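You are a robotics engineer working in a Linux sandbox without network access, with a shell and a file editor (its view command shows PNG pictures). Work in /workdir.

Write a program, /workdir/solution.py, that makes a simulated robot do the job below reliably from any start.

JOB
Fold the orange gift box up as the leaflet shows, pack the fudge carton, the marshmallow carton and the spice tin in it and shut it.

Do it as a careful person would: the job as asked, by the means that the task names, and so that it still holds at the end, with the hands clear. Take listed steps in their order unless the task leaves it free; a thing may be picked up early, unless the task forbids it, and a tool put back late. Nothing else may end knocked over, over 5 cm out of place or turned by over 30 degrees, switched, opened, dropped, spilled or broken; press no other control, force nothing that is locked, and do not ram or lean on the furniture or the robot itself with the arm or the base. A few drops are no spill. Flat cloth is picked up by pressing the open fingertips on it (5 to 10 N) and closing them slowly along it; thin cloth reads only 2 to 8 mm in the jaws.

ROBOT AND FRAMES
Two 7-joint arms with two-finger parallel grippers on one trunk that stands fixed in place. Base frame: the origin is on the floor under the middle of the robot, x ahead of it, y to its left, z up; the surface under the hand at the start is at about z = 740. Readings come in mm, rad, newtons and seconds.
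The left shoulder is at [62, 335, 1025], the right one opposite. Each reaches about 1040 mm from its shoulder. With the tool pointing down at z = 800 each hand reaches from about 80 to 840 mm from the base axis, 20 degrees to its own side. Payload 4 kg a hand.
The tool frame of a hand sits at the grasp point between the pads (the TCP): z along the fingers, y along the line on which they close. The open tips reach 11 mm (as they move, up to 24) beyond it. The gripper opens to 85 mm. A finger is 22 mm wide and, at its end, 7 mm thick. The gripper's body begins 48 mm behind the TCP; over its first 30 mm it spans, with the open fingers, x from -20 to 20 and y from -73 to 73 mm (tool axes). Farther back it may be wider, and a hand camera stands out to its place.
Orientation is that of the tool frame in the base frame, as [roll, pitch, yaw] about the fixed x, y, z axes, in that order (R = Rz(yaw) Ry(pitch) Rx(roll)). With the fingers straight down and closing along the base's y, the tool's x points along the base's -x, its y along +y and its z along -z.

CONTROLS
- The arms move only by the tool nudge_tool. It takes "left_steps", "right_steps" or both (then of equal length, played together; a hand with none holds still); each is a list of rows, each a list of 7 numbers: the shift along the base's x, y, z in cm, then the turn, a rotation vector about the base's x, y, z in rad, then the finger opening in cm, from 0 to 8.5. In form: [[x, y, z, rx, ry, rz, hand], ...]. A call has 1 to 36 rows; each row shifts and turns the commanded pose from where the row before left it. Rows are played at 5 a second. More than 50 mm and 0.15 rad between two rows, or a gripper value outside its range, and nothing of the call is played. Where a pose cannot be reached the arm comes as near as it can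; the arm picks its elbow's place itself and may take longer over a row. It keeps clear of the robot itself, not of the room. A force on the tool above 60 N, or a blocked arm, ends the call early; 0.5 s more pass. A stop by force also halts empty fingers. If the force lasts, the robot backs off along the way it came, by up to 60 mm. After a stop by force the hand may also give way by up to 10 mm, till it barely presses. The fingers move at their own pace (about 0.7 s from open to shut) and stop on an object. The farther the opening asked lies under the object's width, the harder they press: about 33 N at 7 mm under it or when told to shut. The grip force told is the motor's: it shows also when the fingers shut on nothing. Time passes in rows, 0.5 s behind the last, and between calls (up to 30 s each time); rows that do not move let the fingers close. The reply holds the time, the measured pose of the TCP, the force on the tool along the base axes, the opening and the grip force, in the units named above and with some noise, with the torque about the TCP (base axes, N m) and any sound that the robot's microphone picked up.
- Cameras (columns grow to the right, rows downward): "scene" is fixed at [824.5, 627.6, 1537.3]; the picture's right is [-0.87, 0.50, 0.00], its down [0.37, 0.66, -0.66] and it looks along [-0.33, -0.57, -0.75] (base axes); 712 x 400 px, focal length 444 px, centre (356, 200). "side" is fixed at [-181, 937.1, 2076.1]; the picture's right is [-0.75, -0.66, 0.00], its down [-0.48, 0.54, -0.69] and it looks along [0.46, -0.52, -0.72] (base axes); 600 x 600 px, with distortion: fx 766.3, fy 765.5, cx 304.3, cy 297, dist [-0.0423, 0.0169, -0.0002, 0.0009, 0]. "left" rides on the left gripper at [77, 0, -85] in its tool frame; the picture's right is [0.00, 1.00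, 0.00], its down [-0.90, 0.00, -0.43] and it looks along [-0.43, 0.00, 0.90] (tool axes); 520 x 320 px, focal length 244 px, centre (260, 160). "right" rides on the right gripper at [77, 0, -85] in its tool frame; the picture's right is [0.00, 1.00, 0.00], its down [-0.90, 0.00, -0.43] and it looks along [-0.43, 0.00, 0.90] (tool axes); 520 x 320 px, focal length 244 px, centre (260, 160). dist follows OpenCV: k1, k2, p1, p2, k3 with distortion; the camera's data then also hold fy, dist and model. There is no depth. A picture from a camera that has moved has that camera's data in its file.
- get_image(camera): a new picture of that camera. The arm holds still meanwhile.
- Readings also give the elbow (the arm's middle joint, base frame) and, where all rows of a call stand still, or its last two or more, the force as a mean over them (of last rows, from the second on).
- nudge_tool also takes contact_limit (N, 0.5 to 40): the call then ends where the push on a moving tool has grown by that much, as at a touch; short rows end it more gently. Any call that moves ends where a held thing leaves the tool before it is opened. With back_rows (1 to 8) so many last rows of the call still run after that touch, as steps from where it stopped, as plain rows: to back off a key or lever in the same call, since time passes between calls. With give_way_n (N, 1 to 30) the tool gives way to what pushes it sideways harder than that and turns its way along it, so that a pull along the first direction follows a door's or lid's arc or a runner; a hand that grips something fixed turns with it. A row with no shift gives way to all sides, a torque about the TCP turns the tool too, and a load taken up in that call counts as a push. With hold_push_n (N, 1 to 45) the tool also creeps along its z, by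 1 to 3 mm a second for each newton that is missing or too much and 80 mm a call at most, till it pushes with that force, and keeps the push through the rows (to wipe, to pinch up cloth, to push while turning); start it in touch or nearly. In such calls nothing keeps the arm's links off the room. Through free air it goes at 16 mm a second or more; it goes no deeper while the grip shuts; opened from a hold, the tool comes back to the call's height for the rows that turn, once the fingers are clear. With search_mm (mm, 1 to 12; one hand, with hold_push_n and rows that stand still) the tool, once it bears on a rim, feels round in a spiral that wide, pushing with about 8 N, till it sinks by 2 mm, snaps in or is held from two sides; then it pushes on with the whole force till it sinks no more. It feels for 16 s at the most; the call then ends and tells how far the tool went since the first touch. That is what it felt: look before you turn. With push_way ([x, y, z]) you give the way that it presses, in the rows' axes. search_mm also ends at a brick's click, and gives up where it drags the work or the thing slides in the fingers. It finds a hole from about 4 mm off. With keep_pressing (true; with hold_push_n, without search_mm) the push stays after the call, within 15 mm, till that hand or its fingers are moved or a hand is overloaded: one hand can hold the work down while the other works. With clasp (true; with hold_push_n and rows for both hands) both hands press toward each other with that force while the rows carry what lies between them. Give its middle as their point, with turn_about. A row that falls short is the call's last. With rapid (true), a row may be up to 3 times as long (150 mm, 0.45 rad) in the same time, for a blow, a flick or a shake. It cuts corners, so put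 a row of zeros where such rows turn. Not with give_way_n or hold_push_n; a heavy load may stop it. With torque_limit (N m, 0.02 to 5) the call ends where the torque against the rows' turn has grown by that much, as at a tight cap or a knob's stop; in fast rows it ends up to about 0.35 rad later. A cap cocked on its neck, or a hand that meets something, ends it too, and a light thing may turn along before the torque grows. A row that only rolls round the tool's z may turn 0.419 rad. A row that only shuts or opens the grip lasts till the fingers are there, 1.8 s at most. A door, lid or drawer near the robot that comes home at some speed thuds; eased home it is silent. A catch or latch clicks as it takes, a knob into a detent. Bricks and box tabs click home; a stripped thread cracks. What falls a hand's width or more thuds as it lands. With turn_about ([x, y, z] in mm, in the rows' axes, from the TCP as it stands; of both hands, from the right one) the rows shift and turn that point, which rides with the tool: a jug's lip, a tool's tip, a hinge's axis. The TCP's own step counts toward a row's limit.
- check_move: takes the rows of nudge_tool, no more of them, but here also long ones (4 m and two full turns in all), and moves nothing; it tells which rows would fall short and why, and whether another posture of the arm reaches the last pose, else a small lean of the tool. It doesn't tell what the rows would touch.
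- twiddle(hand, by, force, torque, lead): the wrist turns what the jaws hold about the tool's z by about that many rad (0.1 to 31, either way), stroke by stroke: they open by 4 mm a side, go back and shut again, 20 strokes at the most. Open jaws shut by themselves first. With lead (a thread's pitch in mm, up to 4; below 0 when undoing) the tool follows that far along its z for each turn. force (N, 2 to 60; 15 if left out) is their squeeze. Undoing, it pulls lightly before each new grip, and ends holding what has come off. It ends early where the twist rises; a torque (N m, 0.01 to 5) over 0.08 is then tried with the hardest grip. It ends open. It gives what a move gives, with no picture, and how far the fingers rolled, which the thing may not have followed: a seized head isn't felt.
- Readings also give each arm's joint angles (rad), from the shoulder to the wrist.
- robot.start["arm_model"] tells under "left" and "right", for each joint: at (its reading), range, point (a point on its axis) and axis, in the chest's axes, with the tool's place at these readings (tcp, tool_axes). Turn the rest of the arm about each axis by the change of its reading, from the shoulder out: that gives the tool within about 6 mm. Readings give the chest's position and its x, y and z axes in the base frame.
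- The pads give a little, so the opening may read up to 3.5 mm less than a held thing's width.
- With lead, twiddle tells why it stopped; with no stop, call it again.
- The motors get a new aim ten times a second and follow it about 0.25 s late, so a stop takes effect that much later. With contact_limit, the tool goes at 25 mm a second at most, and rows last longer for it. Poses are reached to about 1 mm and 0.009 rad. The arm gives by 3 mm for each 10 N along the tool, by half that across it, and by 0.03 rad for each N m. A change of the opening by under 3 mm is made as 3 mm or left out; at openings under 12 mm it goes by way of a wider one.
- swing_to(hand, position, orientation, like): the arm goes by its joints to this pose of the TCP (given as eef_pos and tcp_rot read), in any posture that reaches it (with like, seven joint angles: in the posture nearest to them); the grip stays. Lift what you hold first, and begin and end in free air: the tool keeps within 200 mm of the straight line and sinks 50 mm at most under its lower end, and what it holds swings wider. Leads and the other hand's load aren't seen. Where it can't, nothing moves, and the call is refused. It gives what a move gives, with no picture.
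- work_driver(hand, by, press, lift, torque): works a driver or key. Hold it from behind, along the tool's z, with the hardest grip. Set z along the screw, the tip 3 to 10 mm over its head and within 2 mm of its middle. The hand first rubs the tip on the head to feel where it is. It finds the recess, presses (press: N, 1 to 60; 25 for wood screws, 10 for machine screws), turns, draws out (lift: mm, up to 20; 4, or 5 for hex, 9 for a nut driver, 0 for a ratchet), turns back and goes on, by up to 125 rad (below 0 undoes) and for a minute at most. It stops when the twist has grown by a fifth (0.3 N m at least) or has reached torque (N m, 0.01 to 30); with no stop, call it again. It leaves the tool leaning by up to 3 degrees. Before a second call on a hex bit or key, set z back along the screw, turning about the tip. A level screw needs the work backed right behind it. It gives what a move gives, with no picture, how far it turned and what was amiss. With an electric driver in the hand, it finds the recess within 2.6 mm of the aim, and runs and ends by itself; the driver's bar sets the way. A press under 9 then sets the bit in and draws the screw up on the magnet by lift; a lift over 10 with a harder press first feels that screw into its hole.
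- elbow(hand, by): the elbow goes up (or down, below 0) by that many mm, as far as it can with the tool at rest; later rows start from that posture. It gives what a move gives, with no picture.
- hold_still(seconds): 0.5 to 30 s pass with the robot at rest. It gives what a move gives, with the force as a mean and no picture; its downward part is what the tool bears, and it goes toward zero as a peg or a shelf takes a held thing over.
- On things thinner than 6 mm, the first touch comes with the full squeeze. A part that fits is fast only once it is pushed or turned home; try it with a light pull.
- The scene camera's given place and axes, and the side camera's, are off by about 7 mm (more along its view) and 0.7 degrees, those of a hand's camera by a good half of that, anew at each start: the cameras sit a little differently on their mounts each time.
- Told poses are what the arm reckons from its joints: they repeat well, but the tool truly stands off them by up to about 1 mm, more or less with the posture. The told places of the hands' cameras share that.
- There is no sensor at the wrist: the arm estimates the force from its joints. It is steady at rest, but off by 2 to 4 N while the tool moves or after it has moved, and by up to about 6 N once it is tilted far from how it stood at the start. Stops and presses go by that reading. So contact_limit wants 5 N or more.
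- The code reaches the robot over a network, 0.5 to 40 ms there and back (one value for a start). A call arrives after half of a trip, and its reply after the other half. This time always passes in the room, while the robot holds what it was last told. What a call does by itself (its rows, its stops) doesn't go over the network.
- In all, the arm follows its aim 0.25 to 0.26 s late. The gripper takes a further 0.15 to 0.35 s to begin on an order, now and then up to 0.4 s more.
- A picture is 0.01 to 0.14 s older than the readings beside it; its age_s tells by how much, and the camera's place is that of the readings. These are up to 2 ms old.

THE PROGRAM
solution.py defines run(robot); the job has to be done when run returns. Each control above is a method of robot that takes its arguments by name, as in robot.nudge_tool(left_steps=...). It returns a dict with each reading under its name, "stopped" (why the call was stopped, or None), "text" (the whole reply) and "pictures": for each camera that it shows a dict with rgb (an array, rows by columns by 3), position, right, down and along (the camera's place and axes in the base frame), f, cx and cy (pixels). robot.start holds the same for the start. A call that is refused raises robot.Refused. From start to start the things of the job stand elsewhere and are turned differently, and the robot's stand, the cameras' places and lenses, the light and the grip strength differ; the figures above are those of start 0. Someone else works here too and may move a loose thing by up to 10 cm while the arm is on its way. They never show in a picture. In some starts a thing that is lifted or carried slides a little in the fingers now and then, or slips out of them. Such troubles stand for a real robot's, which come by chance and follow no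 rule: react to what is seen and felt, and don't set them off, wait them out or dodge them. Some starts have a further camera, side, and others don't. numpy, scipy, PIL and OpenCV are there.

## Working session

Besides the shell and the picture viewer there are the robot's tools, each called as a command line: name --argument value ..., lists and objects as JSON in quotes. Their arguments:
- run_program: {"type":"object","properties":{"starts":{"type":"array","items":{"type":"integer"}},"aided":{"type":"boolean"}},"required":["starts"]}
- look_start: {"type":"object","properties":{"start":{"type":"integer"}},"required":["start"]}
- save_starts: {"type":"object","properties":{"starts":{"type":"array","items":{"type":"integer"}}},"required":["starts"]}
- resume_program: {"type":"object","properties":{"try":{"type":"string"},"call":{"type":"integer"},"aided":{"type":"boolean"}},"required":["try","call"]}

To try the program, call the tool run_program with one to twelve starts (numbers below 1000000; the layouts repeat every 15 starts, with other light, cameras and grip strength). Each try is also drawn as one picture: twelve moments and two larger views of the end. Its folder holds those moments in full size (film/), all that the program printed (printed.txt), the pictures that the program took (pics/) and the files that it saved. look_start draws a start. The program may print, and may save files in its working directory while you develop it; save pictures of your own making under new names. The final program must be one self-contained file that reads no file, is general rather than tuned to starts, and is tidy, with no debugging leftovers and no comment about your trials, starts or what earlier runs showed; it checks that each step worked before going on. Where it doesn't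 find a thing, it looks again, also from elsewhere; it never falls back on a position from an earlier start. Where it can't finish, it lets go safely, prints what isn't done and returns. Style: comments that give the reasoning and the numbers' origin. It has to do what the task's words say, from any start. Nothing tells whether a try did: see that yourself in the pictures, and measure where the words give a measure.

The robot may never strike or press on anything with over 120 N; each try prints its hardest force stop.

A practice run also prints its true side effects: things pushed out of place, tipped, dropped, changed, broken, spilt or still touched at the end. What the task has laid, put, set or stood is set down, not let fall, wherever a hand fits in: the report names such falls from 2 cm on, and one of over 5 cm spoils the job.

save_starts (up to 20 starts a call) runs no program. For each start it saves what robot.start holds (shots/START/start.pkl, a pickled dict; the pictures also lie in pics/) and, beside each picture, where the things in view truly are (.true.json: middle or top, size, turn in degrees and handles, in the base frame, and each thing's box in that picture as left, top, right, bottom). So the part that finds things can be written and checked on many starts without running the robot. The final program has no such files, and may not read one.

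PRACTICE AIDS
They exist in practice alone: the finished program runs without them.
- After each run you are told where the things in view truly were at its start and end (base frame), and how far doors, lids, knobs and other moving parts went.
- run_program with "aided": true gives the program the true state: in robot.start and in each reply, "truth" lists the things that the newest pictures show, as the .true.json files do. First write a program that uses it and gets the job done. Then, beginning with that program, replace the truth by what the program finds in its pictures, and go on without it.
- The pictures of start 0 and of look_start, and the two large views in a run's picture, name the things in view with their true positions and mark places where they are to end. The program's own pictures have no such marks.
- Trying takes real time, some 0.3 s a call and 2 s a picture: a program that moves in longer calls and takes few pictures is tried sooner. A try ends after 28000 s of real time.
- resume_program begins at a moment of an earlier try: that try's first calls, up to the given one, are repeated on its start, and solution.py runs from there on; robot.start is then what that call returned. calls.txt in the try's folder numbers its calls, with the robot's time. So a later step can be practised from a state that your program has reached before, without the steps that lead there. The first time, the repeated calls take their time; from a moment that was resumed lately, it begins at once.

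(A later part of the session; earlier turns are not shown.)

```bash
cd /workdir; cat src/d_arms.py src/e_bench.py
```

```text
# ---------------------------------------------------------------------------------------------
# Moving.

def lean_and_roll(hand, turn):
    """An orientation as the lean of the fingers from straight down (a level rotation vector) and the
    camera's bearing, in degrees. The wrist can't roll through 210, so the bearing is cut there."""
    axis = np.cross(-Z, turn[:, 2])
    lean = axis / max(norm(axis), 1e-9) * math.degrees(math.atan2(norm(axis), -turn[2, 2]))
    camera = Rotation.from_rotvec(-lean, degrees=True).apply(turn[:, 0])
    return np.array([*lean[:2], wrap(hand * math.degrees(math.atan2(camera[1], camera[0])) - 30) + 30])


def sweep(hand, first, last):
    """Change of lean and roll between two waypoints. Only a short roll of a leaning hand may cross the cut:
    that can go on from -140 to -185, and does so with its elbow in, where 175 would force the elbow out."""
    ends = [lean_and_roll(hand, way.turn) for way in (first, last)]
    change = ends[1] - ends[0]
    if abs(change[2]) > 300 and min(norm(end[:2]) for end in ends) > 25:
        change[2] = wrap(change[2])
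    return change


def rows_needed(hand, first, last):
    """At most 8.3 degrees a row; the robot allows 8.6."""
    change = sweep(hand, first, last)
    return max(1, math.ceil(max(norm(last.position - first.position) / last.pace,
                                (norm(change[:2]) + abs(change[2])) / 8.3) - 1e-6))


def between(hand, first, last, share):
    *lean, roll = lean_and_roll(hand, first.turn) + share * sweep(hand, first, last)
    turn = Rotation.from_rotvec([*lean, 0], degrees=True).as_matrix() @ rot(Z, hand * roll) @ np.diag([1, -1, -1])
    return Way(first.position + share * (last.position - first.position), turn,
               first.opening + share * (last.opening - first.opening))


def shifted(way, shift, pace=45):
    return way._replace(position=way.position + shift, pace=pace)


def backed(way, distance, pace=45):
    """The same waypoint, drawn back along the fingers."""
    return shifted(way, -distance * way.turn[:, 2], pace)


def in_reach(hand, way):
    """By the arm's model the wrist is 310 mm behind the TCP and 235 to 735 mm from the shoulder.
    Near both ends the joints run fast, so some of that is left unused."""
    return 310 < norm(backed(way, 310).position - SHOULDER[hand]) < 705


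def posture(hand, way):
    """Joint angles to aim for: the elbow up, and tipped so that it takes some of the roll off the wrist."""
    roll = math.radians(lean_and_roll(hand, way.turn)[2])
    return [-0.25 * roll, 0.45, -0.35 * roll, 1.7, -0.5, 1.2, roll]


class Arms:
    """Plays waypoints as rows, and keeps track of the pose that each hand has been told."""

    def __init__(self, robot):
        self.robot, self.reply, self.clicks = robot, robot.start, 0
        self.aim = {hand: self.measured(hand) for hand in NAME}

    def call(self, control, **arguments):
        try:
            self.reply = {**self.reply, **getattr(self.robot, control)(**arguments)}   # a picture brings no readings
        except self.robot.Refused as refusal:
            raise Trouble(f"{control} was refused: {refusal}") from refusal
        self.clicks += sum(line.count("click") for line in self.reply["text"].splitlines() if "heard" in line)
        if self.cut_short():
            for hand in NAME:
                self.adopt(hand)
        return self.reply

    def cut_short(self):
        """Why the last call ended early, or None."""
        return self.reply["stopped"] or ("a pose is out of reach" if "short by" in self.reply["text"] else None)

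    def reading(self, hand, name):
        return np.array(self.reply[f"{NAME[hand]}_{name}"], float)

    def measured(self, hand):
        turn = Rotation.from_euler("xyz", self.reading(hand, "tcp_rot")).as_matrix()
        return Way(self.reading(hand, "eef_pos"), turn, float(self.reading(hand, "opening")))

    def roll(self, hand):
        """The camera's bearing, counted the way that the wrist has rolled to it."""
        roll = lean_and_roll(hand, self.aim[hand].turn)[2]
        return roll - 360 if roll > 140 and self.reading(hand, "joint angles")[6] < 0 else roll

    def adopt(self, hand):
        """After a stop the robot takes the measured pose as the commanded one."""
        self.aim[hand] = self.measured(hand)._replace(opening=self.aim[hand].opening)

    def move(self, paths, feel=None, unbroken=False):
        """paths: the waypoints of one hand or both; both hands pass their n-th ones together. Gives True where
        the move has ended early: with feel (N) at a touch, with unbroken where something has left the fingers."""
        plan, last = [], dict(self.aim)
        for index in range(max(map(len, paths.values()))):
            goal = {**last, **{hand: path[min(index, len(path) - 1)] for hand, path in paths.items()}}
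            count = max(rows_needed(hand, last[hand], goal[hand]) for hand in paths)
            plan += [{hand: between(hand, last[hand], goal[hand], (k + 1) / count) for hand in NAME} for k in range(count)]
            last = goal
        hands = list(paths)
        while plan:
            steps = {f"{NAME[hand]}_steps": [self.row(hand, ways[hand]) for ways in plan[:36]] for hand in hands}
            reply = self.call("nudge_tool", **steps, **({"contact_limit": feel} if feel else {}))
            why = self.cut_short()
            if not why:
                plan = plan[36:]
            elif "left the tool" in why and not unbroken:
                # Card that slides off a finger counts as a lost load. Go on, and let a hand that
                # was pressing press again.
                plan, hands = plan[int(re.search(r"row (\d+)", why).group(1)) - 1:], list(NAME)
            elif "left the tool" in why or feel and reply["stopped"]:
                return True
            else:
                raise Trouble(why)
        return False

    def row(self, hand, way):
        """The row that leads from the hand's aim to a waypoint, cut down to what a row may do."""
        aim = self.aim[hand]
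        shift, turn = way.position - aim.position, Rotation.from_matrix(way.turn @ aim.turn.T).as_rotvec()
        shift, turn = shift / max(1, norm(shift) / 49.5), turn / max(1, norm(turn) / 0.149)
        self.aim[hand] = Way(aim.position + shift, Rotation.from_rotvec(turn).as_matrix() @ aim.turn, way.opening)
        return [*(shift / 10).tolist(), *turn.tolist(), float(np.clip(way.opening / 10, 0, 8.5))]

    def go(self, hand, *path, **options):
        return self.move({hand: path}, **options)

    def grip(self, hand, opening):
        """Sets the fingers, and gives the opening that they come to."""
        self.go(hand, self.aim[hand]._replace(opening=opening))
        return self.measured(hand).opening

    def wait(self, seconds):
        self.call("hold_still", seconds=seconds)

    def swing(self, hand, way):
        self.call("swing_to", hand=NAME[hand], position=way.position.tolist(),
                  orientation=Rotation.from_matrix(way.turn).as_euler("xyz").tolist(), like=posture(hand, way))
        if self.cut_short():
            raise Trouble(self.cut_short())
        self.aim[hand] = way._replace(opening=self.aim[hand].opening)

    def lower_elbow(self, hand, by):
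        self.call("elbow", hand=NAME[hand], by=-by)

    def settle(self, ways):
        """Takes hands to places in free air. An arm whose shoulder or wrist has gone through its straight
        position, or whose elbow has crept outward, would get into trouble later, so it is swung back."""
        try:
            self.move({hand: [way] for hand, way in ways.items()})
        except Trouble as trouble:
            if "reach" not in str(trouble):
                raise
        for hand, way in ways.items():
            joints, elbow = self.reading(hand, "joint angles"), self.reading(hand, "elbow")
            if (min(joints[1], joints[5]) < 0.1 or abs(joints[2] - posture(hand, way)[2]) > 0.55 or abs(elbow[1]) > 490
                    or norm(self.measured(hand).position - way.position) > 3):
                with suppress(Trouble):            # it can look from where it is, too
                    self.swing(hand, way)

    def balls(self, hand):
        """Balls that cover what this hand's camera may see of the robot: all pads, and the other arm."""
        balls = []
        for owner in NAME:
            position, turn, opening, _ = self.measured(owner)
            balls += [(position + turn @ (0, side * (opening / 2 + 4), tip_length(opening) - back), 15)
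                      for side in (1, -1) for back in (6, 18, 30, 42)]
        position, turn, _, _ = self.measured(-hand)
        wrist = position - 310 * turn[:, 2]
        links = [position + turn @ (77, 0, -90), *np.linspace(position - 75 * turn[:, 2], wrist, 8),
                 *np.linspace(wrist, self.reading(-hand, "elbow"), 8)]
        return balls + [(point, 55) for point in links]

# ---------------------------------------------------------------------------------------------
# Keeping track of the table and the things on it.

ROOM = Frame(0, 0)
# Places for both hands to look down from: y to the hand's own side, x, height, camera's bearing.
# The first three show the blank from three sides, which tells the cameras' mounts from its place; the fourth
# shows the table's two ends. Between them, all show a small thing whole wherever a hand can reach it.
VANTAGES = [(260, 470, 320, 180), (170, 570, 260, 0), (190, 550, 270, -90), (470, 590, 260, -90), (230, 640, 260, -90),
            (160, 470, 300, 0), (470, 560, 290, 90), (330, 600, 290, 90), (230, 660, 260, 180)]


class Bench:
    def __init__(self, robot):
        self.arms = Arms(robot)
        self.eyes = {hand: Eye() for hand in NAME}
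        self.items = [Item("fudge carton", ["warm", "black"], (70, 42, 30)), Item("marshmallow carton", ["green"], (60, 42, 32)),
                      Item("spice tin", ["purple"], (49, 49, 32), is_round=True)]
        self.box = None                            # frame in the middle of the box's floor
        self.angles = dict.fromkeys(CREASES, 0.0)
        self.edge = None                           # frame on the table's near edge
        self.overviews = []

    def state(self, box=None):
        box = box or self.box
        return np.array([*box.origin[:2], box.yaw, *self.angles.values()])

    def view(self, hand):
        picture = self.arms.call("get_image", camera=NAME[hand])["pictures"][NAME[hand]]
        return View(picture, self.eyes[hand], self.arms.balls(hand))

    def overview(self, y, x, height, camera):
        self.arms.move({hand: [ROOM.pose(hand, (y, x, height), attitude(camera))] for hand in NAME})
        self.overviews += [self.view(hand) for hand in NAME]

    def survey(self):
        """Finds the flat blank and the table's edge, and with them how the cameras sit."""
        def swing(*hands):
            for hand in hands:
                self.arms.swing(hand, ROOM.pose(hand, VANTAGES[0][:3], attitude(VANTAGES[0][3])))

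        try:
            swing(RIGHT, LEFT)
        except Trouble:            # the left hand may have stood in the right one's way
            swing(LEFT, RIGHT)
        for count, vantage in enumerate(VANTAGES):
            self.overview(*vantage)
            if count < 2:
                continue
            views = self.overviews[-6:]
            sights, spread = [(view, view.card) for view in views], [50, 50, 20] + [0] * len(CREASES)
            guesses = box_guesses(self.state(Frame(560, 0)), views[:4], 240, 180)
            guess = min((fit(box_solid, guess, spread, sights, reaches=(14,) * 4)[0] for guess in guesses),
                        key=lambda state: mismatch(box_solid(state), sights))
            state, share = fit(box_solid, guess, spread, sights, eyes=self.eyes.values())
            # Seen from before the table, its front face would pass for its top.
            edge = table_edge([view for view in self.overviews if view.told_place[0] > 530])
            if share > 0.85 and edge:
                self.box, self.edge = Frame(*state[:3]), edge
                return
            for eye in self.eyes.values():
                eye.mount = np.zeros(6)
        raise Trouble("the flat box and the table's edge were not both seen")

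    def post(self, hand, camera=None, box=None):
        """Where a hand waits and watches: on its own side, above the open lid (232 mm)."""
        camera = np.clip(self.arms.roll(hand) if camera is None else camera, -140, 110)   # well within the wrist's range
        middle = Frame(*np.clip((box or self.box).origin[:2], (420, -100), (600, 100)))
        return middle.pose(hand, (170, 0, 246), attitude(camera, 35))

    def look(self, cameras, folded=()):
        """Sends hands to their posts, as {hand: camera's bearing or None}, and finds the box anew.
        The creases in folded may stand at any angle."""
        for other in (None, 0, 110):
            self.arms.settle({hand: self.post(hand, camera if other is None else other) for hand, camera in cameras.items()})
            if self.locate([self.view(hand) for hand in cameras], folded):
                if other is not None:
                    self.arms.settle({hand: self.post(hand, camera) for hand, camera in cameras.items()})
                return
        raise Trouble("the box was not recognised")

    def locate(self, views, folded=()):
        """Fits place and creases of the box to these views; False if no fit explains them."""
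        sights, expected = [(view, view.card) for view in views], self.state()
        # An unbroken crease stays flat; a broken one creeps and is moved by its neighbours.
        spread = [30, 30, 10] + [20 if name in folded else 6 if angle > 10 else 1.5 for name, angle in self.angles.items()]

        def refined(state):
            state = fit(box_solid, expected, spread, sights, state, reaches=(14, 14, 7, 7))[0]
            for k in (3 + CREASES.index(name) for name in folded):
                options = [np.where(np.arange(len(state)) == k, angle, state) for angle in (state[k], *range(0, 121, 15))]
                state = min(options, key=lambda option: mismatch(box_solid(option), sights) + abs(option[k] - expected[k]))
            return fit(box_solid, expected, spread, sights, state, reaches=(7, 7, 7, 3, 3, 3))

        state, share = refined(expected)
        if share < 0.75:           # somebody may have moved it
            fits = [(state, share)] + [refined(guess) for guess in box_guesses(expected, views, 135, 45)]
            state, share = min(fits, key=lambda result: mismatch(box_solid(result[0]), sights))
        if share > 0.55:
            self.box, self.angles = Frame(*state[:3]), dict(zip(CREASES, state[3:]))
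        return share > 0.55

    def lies_at(self, goal, depth, turn):
        u, v, _ = goal.local(self.box.origin)
        return abs(u) < 25 and abs(v) < depth and abs(wrap(self.box.yaw - goal.yaw)) < turn

    def in_box(self, point):
        u, v, _ = self.box.local(point)
        return abs(u) < SIDE_CREASE and abs(v) < HALF_DEPTH

    def sight(self, item, views, least=0.66):
        """Takes the item's place from the view that shows it best; False if none does."""
        def on_table(point):       # the leaflet stands 470 mm or more behind the edge
            u, v, _ = self.edge.local(point)
            return abs(u) < 620 and 0 < v < 500

        score, place, lie = max((sighting for view in views for sighting in item_sightings(
            item, view, lambda point: CARD * self.in_box(point), on_table)), key=lambda sighting: sighting[0], default=(0, 0, 0))
        if score > least:
            item.place, (item.size, item.is_round) = place, lie
        return score > least

    def search(self, item):
        """Looks from one place after another until the item shows."""
        self.arms.move({hand: [self.post(hand)] for hand in NAME})
        for vantage in VANTAGES[3:] + VANTAGES[:3]:
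            self.overview(*vantage)
            if self.sight(item, self.overviews[-2:]):
                return
        raise Trouble(f"the {item.name} was not found")
```

```bash
cd /workdir; cat src/f_porter.py src/h_job.py
```

```text
# ---------------------------------------------------------------------------------------------
# Carrying the things to be packed.

SQUEEZE = 8                        # mm under a thing's width, which gives the full grip
LOW = 45                           # how high things are carried: over one another, and no more, as they may slip
# The leaning hands need the table free this far to each side of the box while they fold it.
AISLE = 385


def footprint(way, beyond):
    """Corners of the fingers' ends, with so much added to each side of the opening."""
    half = way.opening / 2 + beyond
    return np.array([way.position + way.turn @ corner for corner in itertools.product((-11, 11), (-half, half), (-15, 20))])


class Porter(Bench):
    load = None                    # while something is carried: the hand, where it took it, and its width

    def fingers_fit(self, way, item):
        """A finger is 13 mm thick at the height of a carton and 25 mm at that of a wall."""
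        walls = [piece for piece in box_solid(self.state()) if piece[:, 2].min() < TABLE + 40 < piece[:, 2].max()]
        return (all(clearance(footprint(way, 13), other.solid()) > 1 for other in self.items if other is not item)
                and all(clearance(footprint(way, 25), wall) > 0 for wall in walls))

    def grasps(self, item, place, any_way):
        """Ways to grip the item if it lies at place, best first, as (hand, waypoint, width in the jaws).
        To pack it the hand must be upright and across its width; any_way allows others."""
        x, y, yaw, base = place
        length, width, _ = item.size
        hand = RIGHT if y < self.edge.origin[1] else LEFT
        arm = math.degrees(math.atan2(hand * (y - SHOULDER[hand][1]), x - SHOULDER[hand][0]))   # the arm's own bearing
        for lean in (0, 15, 30, 45) if any_way else (0,):
            # A leaning hand has its camera on the upper side; an upright one starts near the roll for packing.
            roll = arm if lean else arm + 50
            sides = [(hand * (roll + off), width) for off in (0, -45, 45, -85)] if item.is_round else \
                [(yaw, width)] + [(yaw + 90, length)] * any_way
            for (bearing, span), room in itertools.product(sides, (24, 12)):
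                turn = attitude(wrap(hand * bearing - roll, 180) + roll) @ rot(V, lean)
                way = backed(Frame(x, y).pose(hand, (0, 0, base + 22), turn, span), -10)._replace(opening=min(85, span + room))
                if in_reach(hand, way) and in_reach(hand, shifted(way, 90 * Z)) and self.fingers_fit(way, item):
                    yield hand, way, span

    def take(self, item, any_way=False):
        """Grips the item and lifts it. It may be moved while the hand is on its way, so the
        hand goes down only when its own camera shows it right below. Gives hand, waypoint and width."""
        seen_by = None
        for _ in range(6):
            hand, way, span = next(self.grasps(item, item.place, any_way), (None,) * 3)
            if not hand:
                raise Trouble(f"there is no way to grip the {item.name}")
            hover = backed(way, 110)._replace(opening=85)
            if seen_by == hand and rows_needed(hand, self.arms.aim[hand], hover._replace(pace=12)) == 1:
                break
            self.arms.move({hand: [hover], -hand: [self.post(-hand)]})
            view, seen_by = self.view(hand), hand
            for other in self.items:
                if not self.sight(other, [view]) and other is item:
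                    self.search(item)
                    seen_by = None
        else:
            raise Trouble(f"the {item.name} was not seen twice in one place")
        self.arms.go(hand, backed(way, 40))
        if self.arms.go(hand, way, feel=10):
            raise Trouble(f"the fingers met something on their way down to the {item.name}")
        item.handled = True
        if not span - 5.5 < self.arms.grip(hand, span - SQUEEZE) < span + 3:
            raise Trouble(f"the {item.name} is not squarely between the fingers")
        self.load = hand, way._replace(opening=span - SQUEEZE), span
        self.carry(hand, shifted(self.load[1], LOW * Z, pace=25))
        return self.load

    def carry(self, hand, *path, feel=None):
        """Empty jaws close to what was asked, which is well under the thing's width."""
        touched = self.arms.go(hand, *path, feel=feel, unbroken=True)
        if "left the tool" in str(self.arms.reply["stopped"]) or self.arms.measured(hand).opening < self.arms.aim[hand].opening + 2:
            self.load = None
            raise Trouble("the load has slipped from the fingers")
        return touched

    def set_down(self, hand, way, opening):
        """Lowers the load until it stands, which is at way or a little above if it has slid."""
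        self.carry(hand, shifted(way, -4 * Z, pace=3), feel=6)
        if self.arms.measured(hand).position[2] > way.position[2] + 18:
            raise Trouble("something is in the way of the load")
        self.arms.grip(hand, opening)
        self.load = None

    def put(self, hand, way, span):
        self.carry(hand, shifted(way, LOW * Z, pace=35), shifted(way, 20 * Z))
        self.set_down(hand, way, min(85, span + 20))
        self.arms.go(hand, backed(self.arms.aim[hand], 110))

    def put_back(self):
        """Takes what is carried over the box's walls and back to where it came from."""
        hand, way, span = self.load
        aim = self.arms.aim[hand]
        if norm(self.box.local(aim.position)[:2]) < 200:
            up = max(0, TABLE + 115 - aim.position[2]) * Z
            self.carry(hand, shifted(aim, up), shifted(aim, up + self.box.axes @ (0, -30, 0)),
                       shifted(aim, up + self.box.axes @ (hand * 250 - self.box.local(aim.position)[0], -30, 0)))
        self.put(hand, way, span)

    def out_of_the_way(self, item, place):
        """True where the item would lie clear of the blank's way and the hands', ready to be packed."""
        u, v, _ = self.edge.local((*place[:2], 0))
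        blank = np.vstack(box_solid(self.state()))
        track = np.vstack([blank, blank + self.edge.world((0, 120, 0)) - self.box.origin])
        return (abs(u) > AISLE and clearance(item_solid(place, item.size, item.is_round)[0], track) > 25
                and any(self.grasps(item, place, any_way=False)))

    def parking_place(self, item, hand, way):
        """The nearest free place out of the way, on table that has been seen bare."""
        spots = [self.edge.world((hand * u, v, 0)) for u in range(AISLE + 15, 520, 15) for v in range(80, 400, 20)]
        disc = np.array([(reach * cos(a), reach * sin(a), 0) for reach in (20, 60) for a in range(0, 360, 45)])
        # 115 mm between two things leave room for open fingers whichever way they are turned.
        for apart, spot in itertools.product((115, 95), sorted(spots, key=lambda spot: norm(spot[:2] - item.place[:2]))):
            place = np.array([*spot[:2], item.place[2], 0])
            points = [point for point in spot + disc if norm(point[:2] - item.place[:2]) > 60]
            if (all(norm(spot[:2] - other.place[:2]) > apart for other in self.items if other is not item)
                    and all(any(view.read(view.bare, point) for view in self.overviews) for point in points)
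                    and in_reach(hand, shifted(way, (place - item.place)[[0, 1, 3]])) and self.out_of_the_way(item, place)):
                return place
        raise Trouble(f"there is no free place for the {item.name}")

    def park(self, item):
        hand, way, span = self.take(item, any_way=True)
        place = self.parking_place(item, hand, way)
        self.put(hand, shifted(way, (place - item.place)[[0, 1, 3]]), span)
        item.place = place

    def clear_table(self):
        """Moves the things to be packed aside. One that another hems in has its turn after that one."""
        self.overview(*VANTAGES[3])
        for item in self.items:
            if item.place is None and not self.sight(item, self.overviews):
                self.search(item)
        for _ in range(6):
            waiting = [item for item in self.items if not self.out_of_the_way(item, item.place)]
            if not waiting:
                return
            self.park(max(waiting, key=lambda item: any(self.grasps(item, item.place, any_way=True))))
        raise Trouble("the table could not be cleared")

    def pack(self, item, lowered_at, pushed_to, camera):
        """Puts the item on the box's floor at u = lowered_at and slides it to pushed_to. The hand comes from
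        the front and goes down 13 mm before the middle, as the upright lid leaves it no more room."""
        def at(u, v, z, pace=45):
            way = self.box.pose(hand, (hand * u, v, CARD + 12 + z), attitude(camera), span, pace=pace)
            return way._replace(opening=span - SQUEEZE)

        if not any(self.grasps(item, item.place, any_way=False)):
            self.park(item)
        hand, _, span = self.take(item)
        for _ in range(3):
            # The roll is done out to the side, where the camera can't meet the lid.
            self.carry(hand, at(hand * 250, -45, LOW))
            self.look({-hand: None})
            self.carry(hand, at(hand * 190, -45, 80), at(lowered_at, -45, 80, 35), at(lowered_at, -13, 80, 15))
            if not self.carry(hand, at(lowered_at, -13, 14), feel=8):
                break
            self.carry(hand, at(lowered_at, -13, 80), at(lowered_at, -45, 80), at(hand * 190, -45, 80))
        else:
            raise Trouble(f"the {item.name} meets something on its way into the box")
        v = -4 if camera == 180 else -12
        self.carry(hand, at(pushed_to, v, 14, 10))
        self.set_down(hand, at(pushed_to, v, 0), span + 5)
        item.place = np.array([*self.box.world((pushed_to, v, 0))[:2], self.box.yaw + 90, CARD])
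        released = self.arms.aim[hand]
        clear = shifted(released, self.box.axes @ (0, -30, 110))
        self.arms.go(hand, shifted(released, 30 * Z, 15), shifted(released, self.box.axes @ (0, -13 - v, 60)), clear, clear._replace(opening=85))
        view = self.view(hand)
        for other in self.items:
            if not self.sight(other, [view]) and other is item:
                raise Trouble(f"the {item.name} is not seen where it was put")

# ---------------------------------------------------------------------------------------------
# The job: its steps in order, each one checked.

# A step: what it is, how it is done, the angles that its creases should come to, by how much they may
# seem to fall short (they are seen to about 4 degrees), and any other check.
Step = namedtuple("Step", "what action angles slack done", defaults=[{}, 14, lambda: True])


class Job(Folder):
    def steps(self):
        def pack(item, *slot):
            return Step(f"pack the {item.name}", partial(self.pack, item, *slot), done=lambda: self.in_box((*item.place[:2], 0)))

        def ears(hand):
            return Step(f"fold in the {NAME[hand]} ears", partial(self.ears, hand), {("front ear", hand): 88, ("back ear", hand): 88})

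        def outer_wall(hand):
            return Step(f"raise the {NAME[hand]} outer wall", partial(self.outer_wall, hand), {("outer", hand): 49})

        def inner_wall(hand):      # its narrow top is hard to see, but a loose wall springs back by 40 degrees
            return Step(f"lock the {NAME[hand]} inner wall", partial(self.inner_wall, hand),
                        {("outer", hand): 90, ("top", hand): 91, ("inner", hand): 87}, slack=24)

        def wing(hand):
            return Step(f"fold the lid's {NAME[hand]} flap", partial(self.wing, hand), {("wing", hand): 86})

        fudge, marshmallow, tin = self.items
        return [
            Step("move the things to be packed aside", self.clear_table,
                 done=lambda: all(item.place is not None and self.out_of_the_way(item, item.place) for item in self.items)),
            Step("raise the front wall", self.front_wall, {"front": 72}),
            Step("lift the back wall", self.lift_back, {"back": 42, "floor": 0}),
            Step("raise the back wall", self.back_wall, {"back": 76}),
            ears(RIGHT), ears(LEFT), outer_wall(LEFT), outer_wall(RIGHT), inner_wall(LEFT), inner_wall(RIGHT),
            # In a row from the left. The hand is too wide to put anything right against a wall, so the
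            # finger beside the second carton pushes the first one there; the tin is held from the front.
            Step("slide the box to the middle", partial(self.to_distance, 520, 75)),
            pack(fudge, -36, -36, 180), pack(marshmallow, 22, 2, 180), pack(tin, 55, 52, 90),
            Step("fold the tuck flap", self.tuck, {"tuck": 67}), wing(LEFT), wing(RIGHT),
            Step("shut the lid", self.shut, {"lid": 91, "tuck": 89}, slack=5),
        ]

    def let_go(self):
        """Sets down what is carried, frees what is pinched and draws both hands back."""
        def try_to(action, *arguments, **options):
            try:
                action(*arguments, **options)
            except Trouble as trouble:
                print(f"while letting go: {trouble}")

        if self.load:
            try_to(self.put_back)
        for hand in NAME:
            try_to(self.arms.grip, hand, min(85, self.arms.measured(hand).opening + 20))
            if self.arms.aim[hand].position[2] < TABLE + 230:
                try_to(self.arms.go, hand, backed(self.arms.aim[hand], 90))
                try_to(self.arms.go, hand, shifted(self.arms.aim[hand], max(0, TABLE + 200 - self.arms.aim[hand].position[2]) * Z))
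        self.load = None

    def carry_out(self, step):
        for _ in range(4):
            before = dict(self.angles)
            try:
                step.action()
                self.angles.update(step.angles)
            except Trouble as trouble:
                print(f"{step.what}: {trouble}")
                self.let_go()
                self.angles = before
            self.look(BOTH, step.angles)
            if step.done() and all(self.angles[name] > angle - step.slack for name, angle in step.angles.items()):
                return
            print(f"{step.what}: not done yet")
        raise Trouble("four tries have failed")

    def run(self):
        left = self.steps()
        try:
            self.survey()
            while left:
                self.carry_out(left[0])
                left.pop(0)
        except Trouble as trouble:
            self.let_go()
            print(f"Stopped: {trouble}. Not done: {', '.join(step.what for step in left)}.")
        else:
            print("The box is folded, packed and shut.")


def run(robot):
    Job(robot).run()
```

```bash
cd /workdir; cat src/g_folder.py
```

```text
# ---------------------------------------------------------------------------------------------
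# Folding. Card springs back: a crease comes to rest at about 0.57 of the angle at which it was held
# for some seconds. So each one is folded far over, kept there, and then led back.

BOTH = {RIGHT: None, LEFT: None}
FLAT = np.vstack(box_solid([0] * (3 + len(CREASES)))) - TABLE * Z
MIDDLE = np.vstack(box_solid([0] * (3 + len(CREASES)), DOTS)).mean(0) * (1, 1, 0)   # of the blank's weight
# Inside corners of the blank's outline in which a shut hand's tip (14 by 22 mm) touches two edges,
# each with a step out of it. Two tips in facing corners hold the blank by its shape alone.
NOTCH, CORNER = np.array([(121, 127, 0), (16, 4, 0)]), np.array([(159.3, 73, 0), (9, 9, 0)])
GRIPS = np.array([pair[::order] for order in (1, -1) for pair in (   # for the right hand and the left
    (NOTCH, NOTCH * (-1, 1, 1)), (NOTCH, -CORNER), (NOTCH * (-1, 1, 1), CORNER * (1, -1, 1)),
    (CORNER, -CORNER), (CORNER * (1, -1, 1), CORNER * (-1, 1, 1)))])
# Creases seen along their length, as (distance from the box's middle, height).
WALL_FOOT, SIDE_FOOT = (HALF_DEPTH, CARD / 2), (SIDE_CREASE, CARD / 2)


def swung(crease, angle, radius, off=0.0):
    """The point so far along a panel that has swung up by angle, and so far off it on its outer side."""
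    return np.add(crease, (radius * cos(angle) + off * sin(angle), radius * sin(angle) - off * cos(angle)))


def stretched(hand, way):
    """The same place for shut tips that point straight down, but if it is far, with the hand leaning toward
    its shoulder: each degree gains 5.8 mm. The tips rise by as much as their near edge would dip."""
    inward = (SHOULDER[hand] - way.position) * (1, 1, 0)
    lean = np.clip((norm(inward) - 685) / 5.8, 0, 10)
    turn = rot(np.cross(Z, inward) / norm(inward), lean) @ way.turn
    return way._replace(position=way.position + tip_length(0) * (way.turn - turn)[:, 2] + 9 * sin(lean) * Z, turn=turn)


class Folder(Porter):
    def risks(self, frame):
        """For each of GRIPS, what speaks against holding the blank so when it lies at frame."""
        outline, tips = frame.world(FLAT), frame.world(GRIPS[:, :, 0] + GRIPS[:, :, 1])
        # It must stay clear of the robot's beam (x = 168), of the leaflet and of the things set aside.
        near_things = (max(0, 190 - outline[:, 0].min()) + max(0, self.edge.local(outline)[:, 1].max() - 440)
                       + sum(max(0, 65 - np.linalg.norm(outline[:, :2] - item.place[:2], axis=1).min()) for item in self.items))
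        off_table = self.edge.local(tips)[..., 1].min(1) < 5
        stretch = np.linalg.norm((tips - [SHOULDER[RIGHT], SHOULDER[LEFT]])[..., :2], axis=2).max(1)
        line = tips[:, 1] - tips[:, 0]                                # beyond 70 degrees the arms would cross
        possible = (stretch < 765) & (line[:, 1] > cos(70) * np.linalg.norm(line, axis=1)) & (tips[..., 0].min(1) > 240)
        return np.where(possible, 10 * near_things + 10 * off_table + (stretch - 680).clip(0) / 5, np.inf)

    def stroke(self, goal):
        """Plans the blank's way to goal in turns of 10 degrees, each at the best of many places, with as few
        changes of grip as can be. Gives the first grip and the frames to go through with it."""
        left = wrap(goal.yaw - self.box.yaw)
        places = [self.edge.world((u, v, 0)) for u in (-90, -45, 0, 45, 90) for v in range(90, 300, 20)]
        stations = [[self.box], *([Frame(*(place - rot(Z, yaw) @ MIDDLE)[:2], yaw) for place in places] for yaw in
                                  self.box.yaw + np.linspace(0, left, 2 + int(abs(left) / 10))), [goal]]
        # Backward from the goal: the cost to go from each frame, with the grip kept and with a change allowed.
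        cost, plan = self.risks(goal)[None], []
        for here, there in reversed(list(zip(stations, stations[1:]))):
            travel = np.linalg.norm(np.array([a.world(MIDDLE) for a in here])[:, None] - [b.world(MIDDLE) for b in there], axis=2)
            onward, risk = travel[..., None] / 30 + cost, np.array([self.risks(frame) for frame in here])
            kept = risk + onward.min(1)
            cost = np.minimum(kept, risk + 60 + kept.min(1, keepdims=True))
            plan.insert(0, (there, onward.argmin(1), kept > cost))
        grip, frames, index = kept[0].argmin(), [self.box], 0
        if np.isinf(kept[0, grip]):
            return None, None
        for there, following, change in plan:
            if change[index, grip] or abs(wrap(there[0].yaw - self.box.yaw)) > 110:   # as far as the wrists roll
                break
            index = following[index, grip]
            frames.append(there[index])
        return dict(zip((RIGHT, LEFT), GRIPS[grip])), frames

    def slide_blank(self, goal):
        """A pad grips the card no better than the table does, so the blank is moved between two tips."""
        def paths(*stations, pace=45):
            return {hand: [stretched(hand, frame.pose(hand, (corner + out * step) * (hand, 1, 1) + z * Z,
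                                                      attitude(cameras[hand]), pace=pace))
                           for frame, out, z in stations] for hand, (corner, step) in pins.items()}

        pins, frames = self.stroke(goal)
        if not pins:
            return self.drag_blank()
        heading = frames[0].yaw + wrap(frames[-1].yaw - frames[0].yaw) / 2 + 90
        cameras = {hand: 0 if abs(wrap(hand * heading - 30)) < 90 else 180 for hand in NAME}
        self.arms.move(paths((self.box, 1, 75)))
        if not self.locate([self.view(hand) for hand in NAME]) or self.box.gap(frames[0]) > 12:
            return None
        # Tips that don't bear on the table ride up on the card; but one that has to come over its edge must clear it.
        over_edge = min(self.edge.local(frame.world(corner))[1] for frame in frames for corner, _ in pins.values()) < 8
        z = 0.6 if over_edge else -1.3
        self.arms.move(paths((self.box, 1, 12)))
        self.arms.move(paths((self.box, 1, z), (self.box, 0.4, z), (self.box, 0, z), pace=7))
        self.arms.move(paths(*((frame, 0, z) for frame in frames[1:]), pace=20))
        self.box = frames[-1]
        return self.arms.move(paths((self.box, 0.5, z + 1), (self.box, 0.8, 15), (self.box, 1, 60)))

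    def drag_blank(self):
        """Where no two corners can be reached, pressed tips still take the blank part of their way."""
        middle = Frame(*self.box.world(MIDDLE)[:2])
        hand = RIGHT if middle.origin[1] < 0 else LEFT
        way_home = self.edge.world((0, max(110, 520 - self.edge.origin[0]), 0)) - middle.origin
        down = middle.pose(hand, (0, 0, -2), attitude(0, 10, 25), pace=5)
        dragged = shifted(down, way_home * min(1, 120 / norm(way_home)), pace=15)
        self.arms.go(hand, backed(down, 80), backed(down, 15), down, dragged, backed(dragged, 80))

    def line_up(self):
        """Lays the blank square to the table's edge, with half of its front wall beyond it."""
        goal = self.edge.moved(v=90)
        for _ in range(7):
            if self.lies_at(goal, 6, 3):
                return
            self.slide_blank(goal)
            self.look(BOTH)
        raise Trouble("the blank could not be laid at the table's edge")

    def shift(self, goal, depth, turn):
        """Slides the box by its raised front wall until it lies within these limits of goal."""
        for _ in range(5):
            if self.angles["floor"] > 8:                              # the lid outweighs the rest until it is well up
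                self.hold_floor(LEFT, 90)
                self.lift_off(LEFT)
                self.angles["floor"] = 0
                self.look(BOTH, ["floor", "back"])
                continue
            if self.lies_at(goal, depth, turn):
                return
            wall = self.angles["front"]
            out, z = swung(WALL_FOOT, wall, 34)

            def at(frame, opening, back=0, pace=45):
                way = frame.pose(LEFT, (0, -out, z), attitude(90, 0, 90 - wall))
                return backed(way, back, pace)._replace(opening=opening)

            self.arms.go(LEFT, at(self.box, 36, 100), at(self.box, 36, 55))
            planned = self.box
            self.look({RIGHT: 90})
            if self.box.gap(planned) < 12:
                self.arms.go(LEFT, at(self.box, 36, pace=25))
                self.arms.grip(LEFT, 0)
                self.arms.move({LEFT: [at(goal, 0, pace=15)], RIGHT: [self.post(RIGHT, 90, goal)]})
                self.arms.grip(LEFT, 30)
                self.box = goal
            self.arms.go(LEFT, backed(self.arms.aim[LEFT], 90))
            self.look(BOTH)
        raise Trouble("the box could not be slid into place")

    def to_edge(self, u=0):
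        """With 42 mm of the floor beyond the edge a finger gets under the side flaps, and the box still lies firmly."""
        self.shift(self.edge.moved(u, 20), 5, 2.5)

    def to_distance(self, x, least, u=0):
        """A hand that leans outward has its wrist right before its shoulder, where it can't come near.
        So the box goes out to about x, and at least so far behind the edge."""
        self.shift(self.edge.moved(u, np.clip(x - self.edge.origin[0], least, 260)), 15, 5)

    def overhang(self, u):
        """Where the table's edge passes under the box, as v at this u."""
        return -self.edge.local(self.box.world((u, 0, 0)))[1]

    def poise(self, hand, path, camera):
        """Brings the hand that is to hold the box close over it, and the other to its post with its camera
        set for its work. The box is then checked, as it may have been moved while they were on their way."""
        planned = self.box
        self.arms.move({hand: path, -hand: [self.post(-hand, camera)]})
        self.look({-hand: camera})
        if self.box.gap(planned) > 8:
            raise Trouble("the box has been moved")

    def hold_floor(self, hand, camera=None):
        """Presses the floor down with shut tips; 10 mm of the arm's give make about 20 N.
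        Without a bearing for its camera, the other hand stays where it is."""
        def at(z, u=25, pace=45):
            return self.box.pose(hand, (u, 0, z), attitude(-90, 15), pace=pace)

        way_in = [self.post(hand, -90), at(110, 55), at(80)]
        if camera is not None:
            self.poise(hand, way_in, camera)
            way_in = []
        self.arms.go(hand, *way_in, at(16), at(-7, pace=5))

    def lift_off(self, hand):
        self.arms.go(hand, shifted(self.arms.aim[hand], 20 * Z), shifted(self.arms.aim[hand], 110 * Z))

    def front_wall(self):
        """One finger of the open left hand hooks under the overhanging wall and takes it over."""
        def hold(z, pace=45):      # leaning out of the other hand's way
            return self.box.pose(RIGHT, (-21, 14, z), attitude(0, 30, -20), pace=pace)

        def pad(out, z, pace=45):
            return self.box.pose(LEFT, (42, -out, z), attitude(90, 0, lean), 85, -1, pace)

        def hook(angle, pace=45):  # the pad bears on the wall's edge, its tip 12 mm farther down
            out, z = swung(WALL_FOOT, angle, 55.3)
            return pad(out - 12 * sin(lean), z - 12 * cos(lean), pace)

        def push(angle):           # the tip bears on the wall's face
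            return pad(*swung(WALL_FOOT, angle, 47, CARD / 2))

        lean = 35
        self.line_up()
        self.poise(RIGHT, [hold(60)], 90)
        self.arms.lower_elbow(LEFT, 150)                              # else the forearm comes in line with the fingers
        self.arms.move({RIGHT: [hold(40), hold(12), hold(-6, 5)], LEFT: [pad(135, 110), pad(135, 40), pad(130, -12)]})
        self.arms.go(LEFT, hook(0, 6), *map(hook, (8, 16, 25, 35, 45)), *map(push, np.linspace(60, 138, 7)))
        self.arms.wait(4)
        self.arms.go(LEFT, *map(push, (120, 100, 80, 65)), pad(100, 95), self.post(LEFT))
        self.lift_off(RIGHT)

    def lift_back(self):
        """The right hand rocks the box over the table's edge, so that the lid rises and the left hand
        gets under its wing. Lifted by the lid, the card breaks at the back crease, which has the longer lever."""
        def rock(tilt, z, pace=45):
            turn, edge = rot(U, tilt), self.overhang(-40) * V
            return self.box.pose(RIGHT, edge + turn @ ((-40, -4, z) - edge), turn @ attitude(90, 20), 56, pace=pace)

        def beside(u, z, pace=45):
            return self.box.pose(LEFT, (u, 196, z), attitude(90, 62), pace=pace)

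        def under(angle, u=82, out=75, off=11):   # the tip leads, so that the knuckles don't bend the wing
            radius = np.interp(angle, (25, 55), (135, 100))           # nearer the lid's own crease, which is to stay straight
            return self.box.pose(LEFT, (u, *swung(WALL_FOOT, angle, radius, off)), rot(Z, np.clip(angle / 3 - 5, 0, 18)) @ attitude(90, out))

        self.to_edge()
        self.poise(RIGHT, [self.post(RIGHT, 90), rock(0, 85)], 90)
        self.arms.move({RIGHT: [rock(0, 50), rock(0, 14)], LEFT: [beside(175, 90), beside(165, 14)]})
        self.arms.go(RIGHT, rock(0, 0, 5), rock(7, 0), rock(14, 0))
        self.arms.go(LEFT, beside(100, 14, 20))
        self.arms.go(RIGHT, rock(7, -2), rock(0, -5), rock(-2, -7))
        self.arms.go(LEFT, under(15, 97, 62, 10), under(25, 90, 70, 12), *map(under, (35, 45, 55, 65, 75, 84)))
        self.arms.wait(4)
        self.arms.go(LEFT, *map(under, (70, 55, 40)), under(35, 200, 70), self.box.pose(LEFT, (230, 150, 150), attitude(45, 35)))
        self.arms.go(RIGHT, rock(0, 6, 6), rock(0, 16)._replace(opening=30), rock(0, 110)._replace(opening=30))

    def pinched(self, hand, crease, spot, lean):
        """Waypoints of a hand that holds a flap by its faces and turns with it about a crease at (v, z).
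        spot is where the tips are, from the crease, when the flap points straight up."""
        def way(angle, opening=0, back=0):
            turn = rot(U, angle)
            return backed(self.box.pose(hand, (0, *crease) + turn @ spot, turn @ attitude(-90, lean), opening), back)
        return way

    def back_wall(self):
        """The wall is taken far over by its left ear, while the table holds the floor."""
        self.to_distance(500, 20, 80)
        self.hold_floor(RIGHT, -90)
        way = self.pinched(LEFT, WALL_FOOT, (126, 0, 27), 37)
        first = max(55, self.angles["back"]) - 90                     # any lower, and the hand meets the table
        aside = self.box.axes @ -U
        self.arms.go(LEFT, shifted(way(first, 45), 100 * aside + 80 * Z), shifted(way(first, 45, 20), 40 * aside), way(first, 45))
        self.arms.grip(LEFT, 0)
        self.lift_off(RIGHT)
        self.arms.go(RIGHT, self.box.pose(RIGHT, (210, -20, 170), attitude(-90, 25)))
        self.arms.go(LEFT, *map(way, np.linspace(first, 45, 12)))
        self.arms.wait(4)
        self.arms.go(LEFT, *map(way, np.linspace(45, -12, 7)))
        self.arms.grip(LEFT, 35)
        self.arms.go(LEFT, way(-12, 35, 150))

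    def ears(self, hand):
        """Shut tips sweep each ear round until it nearly lies on its wall, so that it rests at a right angle."""
        self.to_distance(470, 20)
        self.hold_floor(-hand, -185)
        turn = attitude(-185, 40)
        for end, wall in ((-1, self.angles["front"]), (1, self.angles["back"])):
            def at(angle, radius=41):
                # The tip's middle keeps off the card by half the tip's size across it.
                off = CARD / 2 + 11 * abs(cos(angle)) + 5 * abs(sin(angle))
                u, v = swung((EAR_CREASE, -HALF_DEPTH - 24 * cos(wall) / sin(wall)), angle, radius, off)
                return self.box.pose(hand, (u, -end * v, 24), turn)

            self.arms.go(hand, self.box.pose(hand, (185, end * 80, 34), turn), at(-12, 70), at(-12), *map(at, np.linspace(0, 162, 10)))
            self.arms.wait(3)
            self.arms.go(hand, *map(at, (145, 128, 110, 92, 75)), self.box.pose(hand, (180, end * 20, 34), turn))
        self.arms.go(hand, self.box.pose(hand, (200, 0, 130), turn))
        self.lift_off(-hand)

    def roller(self, hand, near=0):
        """Three ways to place the hand that works a side flap, leaning outward: by (u, z) of its inner, upper
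        tip, by where that tip is under the straight flap, and by (u, z) of both tips."""
        def at(tip, lean, opening=0, v=0):
            return self.box.pose(hand, (tip[0], v, tip[1]), attitude(180, lean, near), opening, 1)

        def flap(angle, radius, lean, opening=0, v=0):
            return at(swung(SIDE_FOOT, angle, radius, 9), lean, opening, v)

        def tips(inner, outer, v=0):
            across, up = np.subtract(inner, outer)
            return at(inner, math.degrees(math.atan2(up, -across)), math.hypot(across, up), v)

        return at, flap, tips

    def outer_wall(self, hand):
        """A finger hooks under the side flap where it overhangs, and stands it up to break its first crease."""
        self.to_edge(-40)
        self.hold_floor(-hand, -180)
        at, flap, tips = self.roller(hand, near=-15)                  # leaning back keeps the wrist off the shoulder
        upright, v = tips((110, 93), (130, 52)), self.overhang(hand * 210) - 26
        self.arms.go(hand, at((250, 110), 50, 0, v), at((250, 40), 55, 0, v), at((245, -27), 55, 0, v), at((204, -27), 55, 0, v),
                     flap(-8, 105, 55, 0, v), flap(5, 104, 55, 0, v), flap(20, 102, 55, 0, v), flap(35, 100, 57, 0, -20),
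                     flap(50, 97, 58, 20, -5), flap(65, 95, 60, 40), upright, tips((90, 91), (112, 51)))
        self.arms.wait(1.5)
        self.arms.go(hand, upright, flap(65, 95, 60, 40), flap(50, 95, 60, 20), flap(38, 100, 57), flap(36, 150, 55), at((230, 150), 35))
        self.lift_off(-hand)

    def pinch_wall(self, hand, v, z, camera):
        """Holds the box by a finished side wall. The hand leans to the front, or its back would push the lid."""
        def at(z, pace=45):
            return self.box.pose(hand, (95, v, z), attitude(180, 0, 10), 10, pace=pace)._replace(opening=36)

        self.poise(hand, [self.post(hand, 175), at(100)], camera)
        self.arms.go(hand, at(z, 25))
        self.arms.grip(hand, 0)

    def unpinch(self, hand):
        self.arms.grip(hand, 32)
        self.arms.go(hand, shifted(self.arms.aim[hand], 100 * Z))

    def inner_wall(self, hand):
        """The outer finger stands the wall up, the inner one rolls the flap over the ears and down,
        and both pinch the double wall. The other hand holds the box by its side."""
        def on_ears(z, opening=85, pace=45):
            return self.box.pose(-hand, (96, 0, z), attitude(90), opening, pace=pace)

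        # The box goes to the other side, as this elbow will stick out; farther on the right, where a wall stands.
        self.to_distance(550, 80, -210 if hand == RIGHT else 80)
        second = self.angles["inner", -hand] > 60
        if second:
            self.pinch_wall(-hand, 12, 18, 175)
        else:
            self.poise(-hand, [self.post(-hand, 90), on_ears(95)], 175)
            self.arms.go(-hand, on_ears(70), on_ears(53, pace=4))
        at, flap, tips = self.roller(hand)
        rise = [at((230, 150), 35), flap(36, 140, 55), flap(33, 102, 60), flap(50, 100, 60, 20), flap(65, 97, 62, 40),
                tips((110, 93), (130, 52)), tips((99, 92), (120, 51))]
        roll = [tips((90, 91), (112, 51)), tips((78, 87), (102, 50)), tips((68, 78), (100, 50)), tips((64, 68), (100, 50)),
                tips((62, 60), (100, 50)), tips((62, 52), (100, 48), 3), tips((63, 43), (100, 43), 6),
                tips((66, 32), (100, 32), 10), tips((68, 22), (100, 22), 12), tips((69, 13), (100, 13), 12)]
        self.arms.lower_elbow(hand, 100)                              # it has to be out for the wrist to roll this far
        self.arms.go(hand, *rise)
        if not second:
            # Front and back wall still lean out, and the fold would jam on their raised ears. Fingers that press
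            # the far ears down, closing as their corners come inward, draw both walls upright. Done any
            # sooner, this would bring the lid's flap into the wall's way.
            self.arms.go(-hand, on_ears(49, 74), on_ears(44, 62), on_ears(37, 48))
        self.arms.go(hand, *roll)
        rolled = norm(self.arms.measured(hand).position - roll[-1].position) < 8
        if not rolled:
            self.arms.go(hand, *reversed(rise + roll))
        if second:
            self.unpinch(-hand)
        else:
            self.lift_off(-hand)
        if not rolled:
            raise Trouble("the fold has jammed")
        self.set_tabs(hand)

    def set_tabs(self, hand):
        """While this hand pinches the double wall, the other one leans in from the inside and presses its top
        with 40 N. Pinched, the tabs stand just beyond their slots; they drop in as the pinch eases."""
        def on_top(u, z, pace=45):
            return self.box.pose(-hand, (-u, min(-33, pinch[1] - 42), z), attitude(180, 55), pace=pace)

        def clicked():
            return self.arms.clicks > clicks

        clicks = self.arms.clicks
        self.arms.adopt(hand)
        if self.arms.grip(hand, 0) < CARD:
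            raise Trouble("the wall is not between the fingers")
        folded = {("outer", hand): 90, ("top", hand): 80, ("inner", hand): 98, "front": 86, "back": 86}
        self.angles.update(folded)
        self.look({-hand: -180}, folded)
        # The top is only 10 mm wide, and the fingers that pinch it tell its place better than a picture.
        pinch = self.box.local(self.arms.measured(hand).position)
        self.box = self.box.moved(pinch[0] - hand * (SIDE_CREASE - 3.4))
        self.arms.go(-hand, on_top(-60, 120), on_top(50, 95))
        for u in (94.5, 93, 96.5):
            self.arms.go(-hand, on_top(u + 1.5, 80), on_top(u, 56, 4), on_top(u - 1.7, 41, 2.5))
            for opening in (13, 17, 0):
                if not clicked():
                    self.arms.grip(hand, opening)
            self.arms.go(-hand, on_top(u + 1.5, 68, 8), on_top(u + 1.5, 80))
            if clicked():
                break
        self.arms.go(-hand, on_top(0, 120), self.post(-hand))
        if clicked():
            return self.unpinch(hand)
        self.hold_floor(-hand)     # a loose flap wedges itself between the fingers, and they would lift the box
        self.unpinch(hand)
        self.lift_off(-hand)
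        raise Trouble("the tabs did not click")

    def tuck(self):
        """The left hand takes the flap at the top of the upright lid by its faces and bends it forward."""
        self.to_distance(520, 75)
        self.pinch_wall(RIGHT, -35, 38, -90)
        way = self.pinched(LEFT, self.on_lid(TUCK_CREASE - LID_CREASE), (52, 0, 22), 70)
        first = self.angles["back"] + self.angles["lid"] + self.angles["tuck"] - 90
        self.arms.go(LEFT, way(first, 45, 130), way(first, 45, 60), way(first, 45))
        self.arms.grip(LEFT, 0)
        self.arms.go(LEFT, *map(way, np.linspace(first, 122, 16)))
        self.arms.wait(4)
        self.arms.go(LEFT, *map(way, np.linspace(122, 72, 7)))
        self.arms.grip(LEFT, 35)
        self.arms.go(LEFT, way(72, 35, 130))
        self.unpinch(RIGHT)

    def on_lid(self, distance):
        """(v, z) of the lid so far from its crease."""
        crease = swung(WALL_FOOT, self.angles["back"], LID_CREASE - HALF_DEPTH)
        return swung(crease, self.angles["back"] + self.angles["lid"], distance)

    def wing(self, hand):
        """Like an ear, but the lid gives way to the push, so the tips lead by up to 12 mm."""
        self.pinch_wall(-hand, -35, 38, 0)
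        crease, turn = self.on_lid(72)[0], attitude(0, 75)

        def at(angle):
            u, v = swung((WING_CREASE, -crease), angle, 39, CARD / 2 + 11 * abs(cos(angle)) + 2 * abs(sin(angle)))
            lead = 12 * sin(np.clip(2 * angle, 0, 180)) - 9 * max(0, angle - 90) / 68
            return self.box.pose(hand, (u, -v - lead, 132), turn)

        self.arms.go(hand, self.box.pose(hand, (200, crease - 10, 150), turn), self.box.pose(hand, (190, crease + 25, 135), turn),
                     *map(at, (*range(-15, 91, 15), *np.linspace(105, 158, 5))))
        self.arms.wait(3)
        self.arms.go(hand, *map(at, (140, 120, 100, 80)), self.box.pose(hand, (170, 10, 135), turn))
        self.unpinch(-hand)

    def shut(self):
        """The open right hand brings the lid forward with its rear finger and curls the tuck flap with
        its front one, so that the flap goes in behind the front wall. The left hand steadies the box."""
        def brace(u, z, pace=45):
            return self.box.pose(LEFT, (u, -25, z), attitude(90, 82), pace=pace)

        def on_lid(angle, distance=93, off=CARD / 2):
            return swung(swung(WALL_FOOT, 90, LID_CREASE - HALF_DEPTH), 90 + angle, distance, off)

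        def rear(tip, lean, opening, pace=45):
            return self.box.pose(RIGHT, (0, *tip), attitude(90, 0, lean), opening, 1, pace)

        def both(angle, tuck, radius=32):
            line = on_lid(angle) - swung(on_lid(angle, TUCK_CREASE - LID_CREASE, 0), 90 + angle + tuck, radius, CARD / 2)
            return rear(on_lid(angle), math.degrees(math.atan2(line[1], line[0])), norm(line))

        self.poise(LEFT, [self.post(LEFT, 90), brace(150, 110), brace(93, 88)], 90)
        self.arms.go(LEFT, brace(93, 62, 5))
        if self.angles["lid"] > 72:                                   # the flap is in already
            self.arms.go(RIGHT, rear((0, 200), 0, 60))
        else:
            self.arms.go(RIGHT, rear((80, 260), 0, 85), rear((80, 160), 0, 85), rear(on_lid(-5), 0, 85),
                         *(rear(on_lid(angle), lean, 85) for angle, lean in ((10, -4), (20, -10), (30, -16), (38, -22), (45, -25))))
            self.arms.grip(RIGHT, 52)   # the front tip is now over the flap's crease, and comes down on its outer face
            self.arms.go(RIGHT, both(46, 66), both(48, 80), both(50, 92), both(53, 104), both(56, 114), both(58, 118),
                         both(62, 118), both(66, 116), both(70, 113, 30), both(74, 110, 28))
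        self.arms.go(RIGHT, *(rear(on_lid(angle), lean, 60) for angle, lean in ((75, 12), (79, 0), (84, -8), (88, -10))),
                     rear(on_lid(93), -10, 60, 4))
        self.arms.wait(4)
        self.arms.move({RIGHT: [rear(on_lid(80), -10, 60), rear((0, 200), 0, 60)], LEFT: [brace(93, 92), brace(170, 130)]})
```

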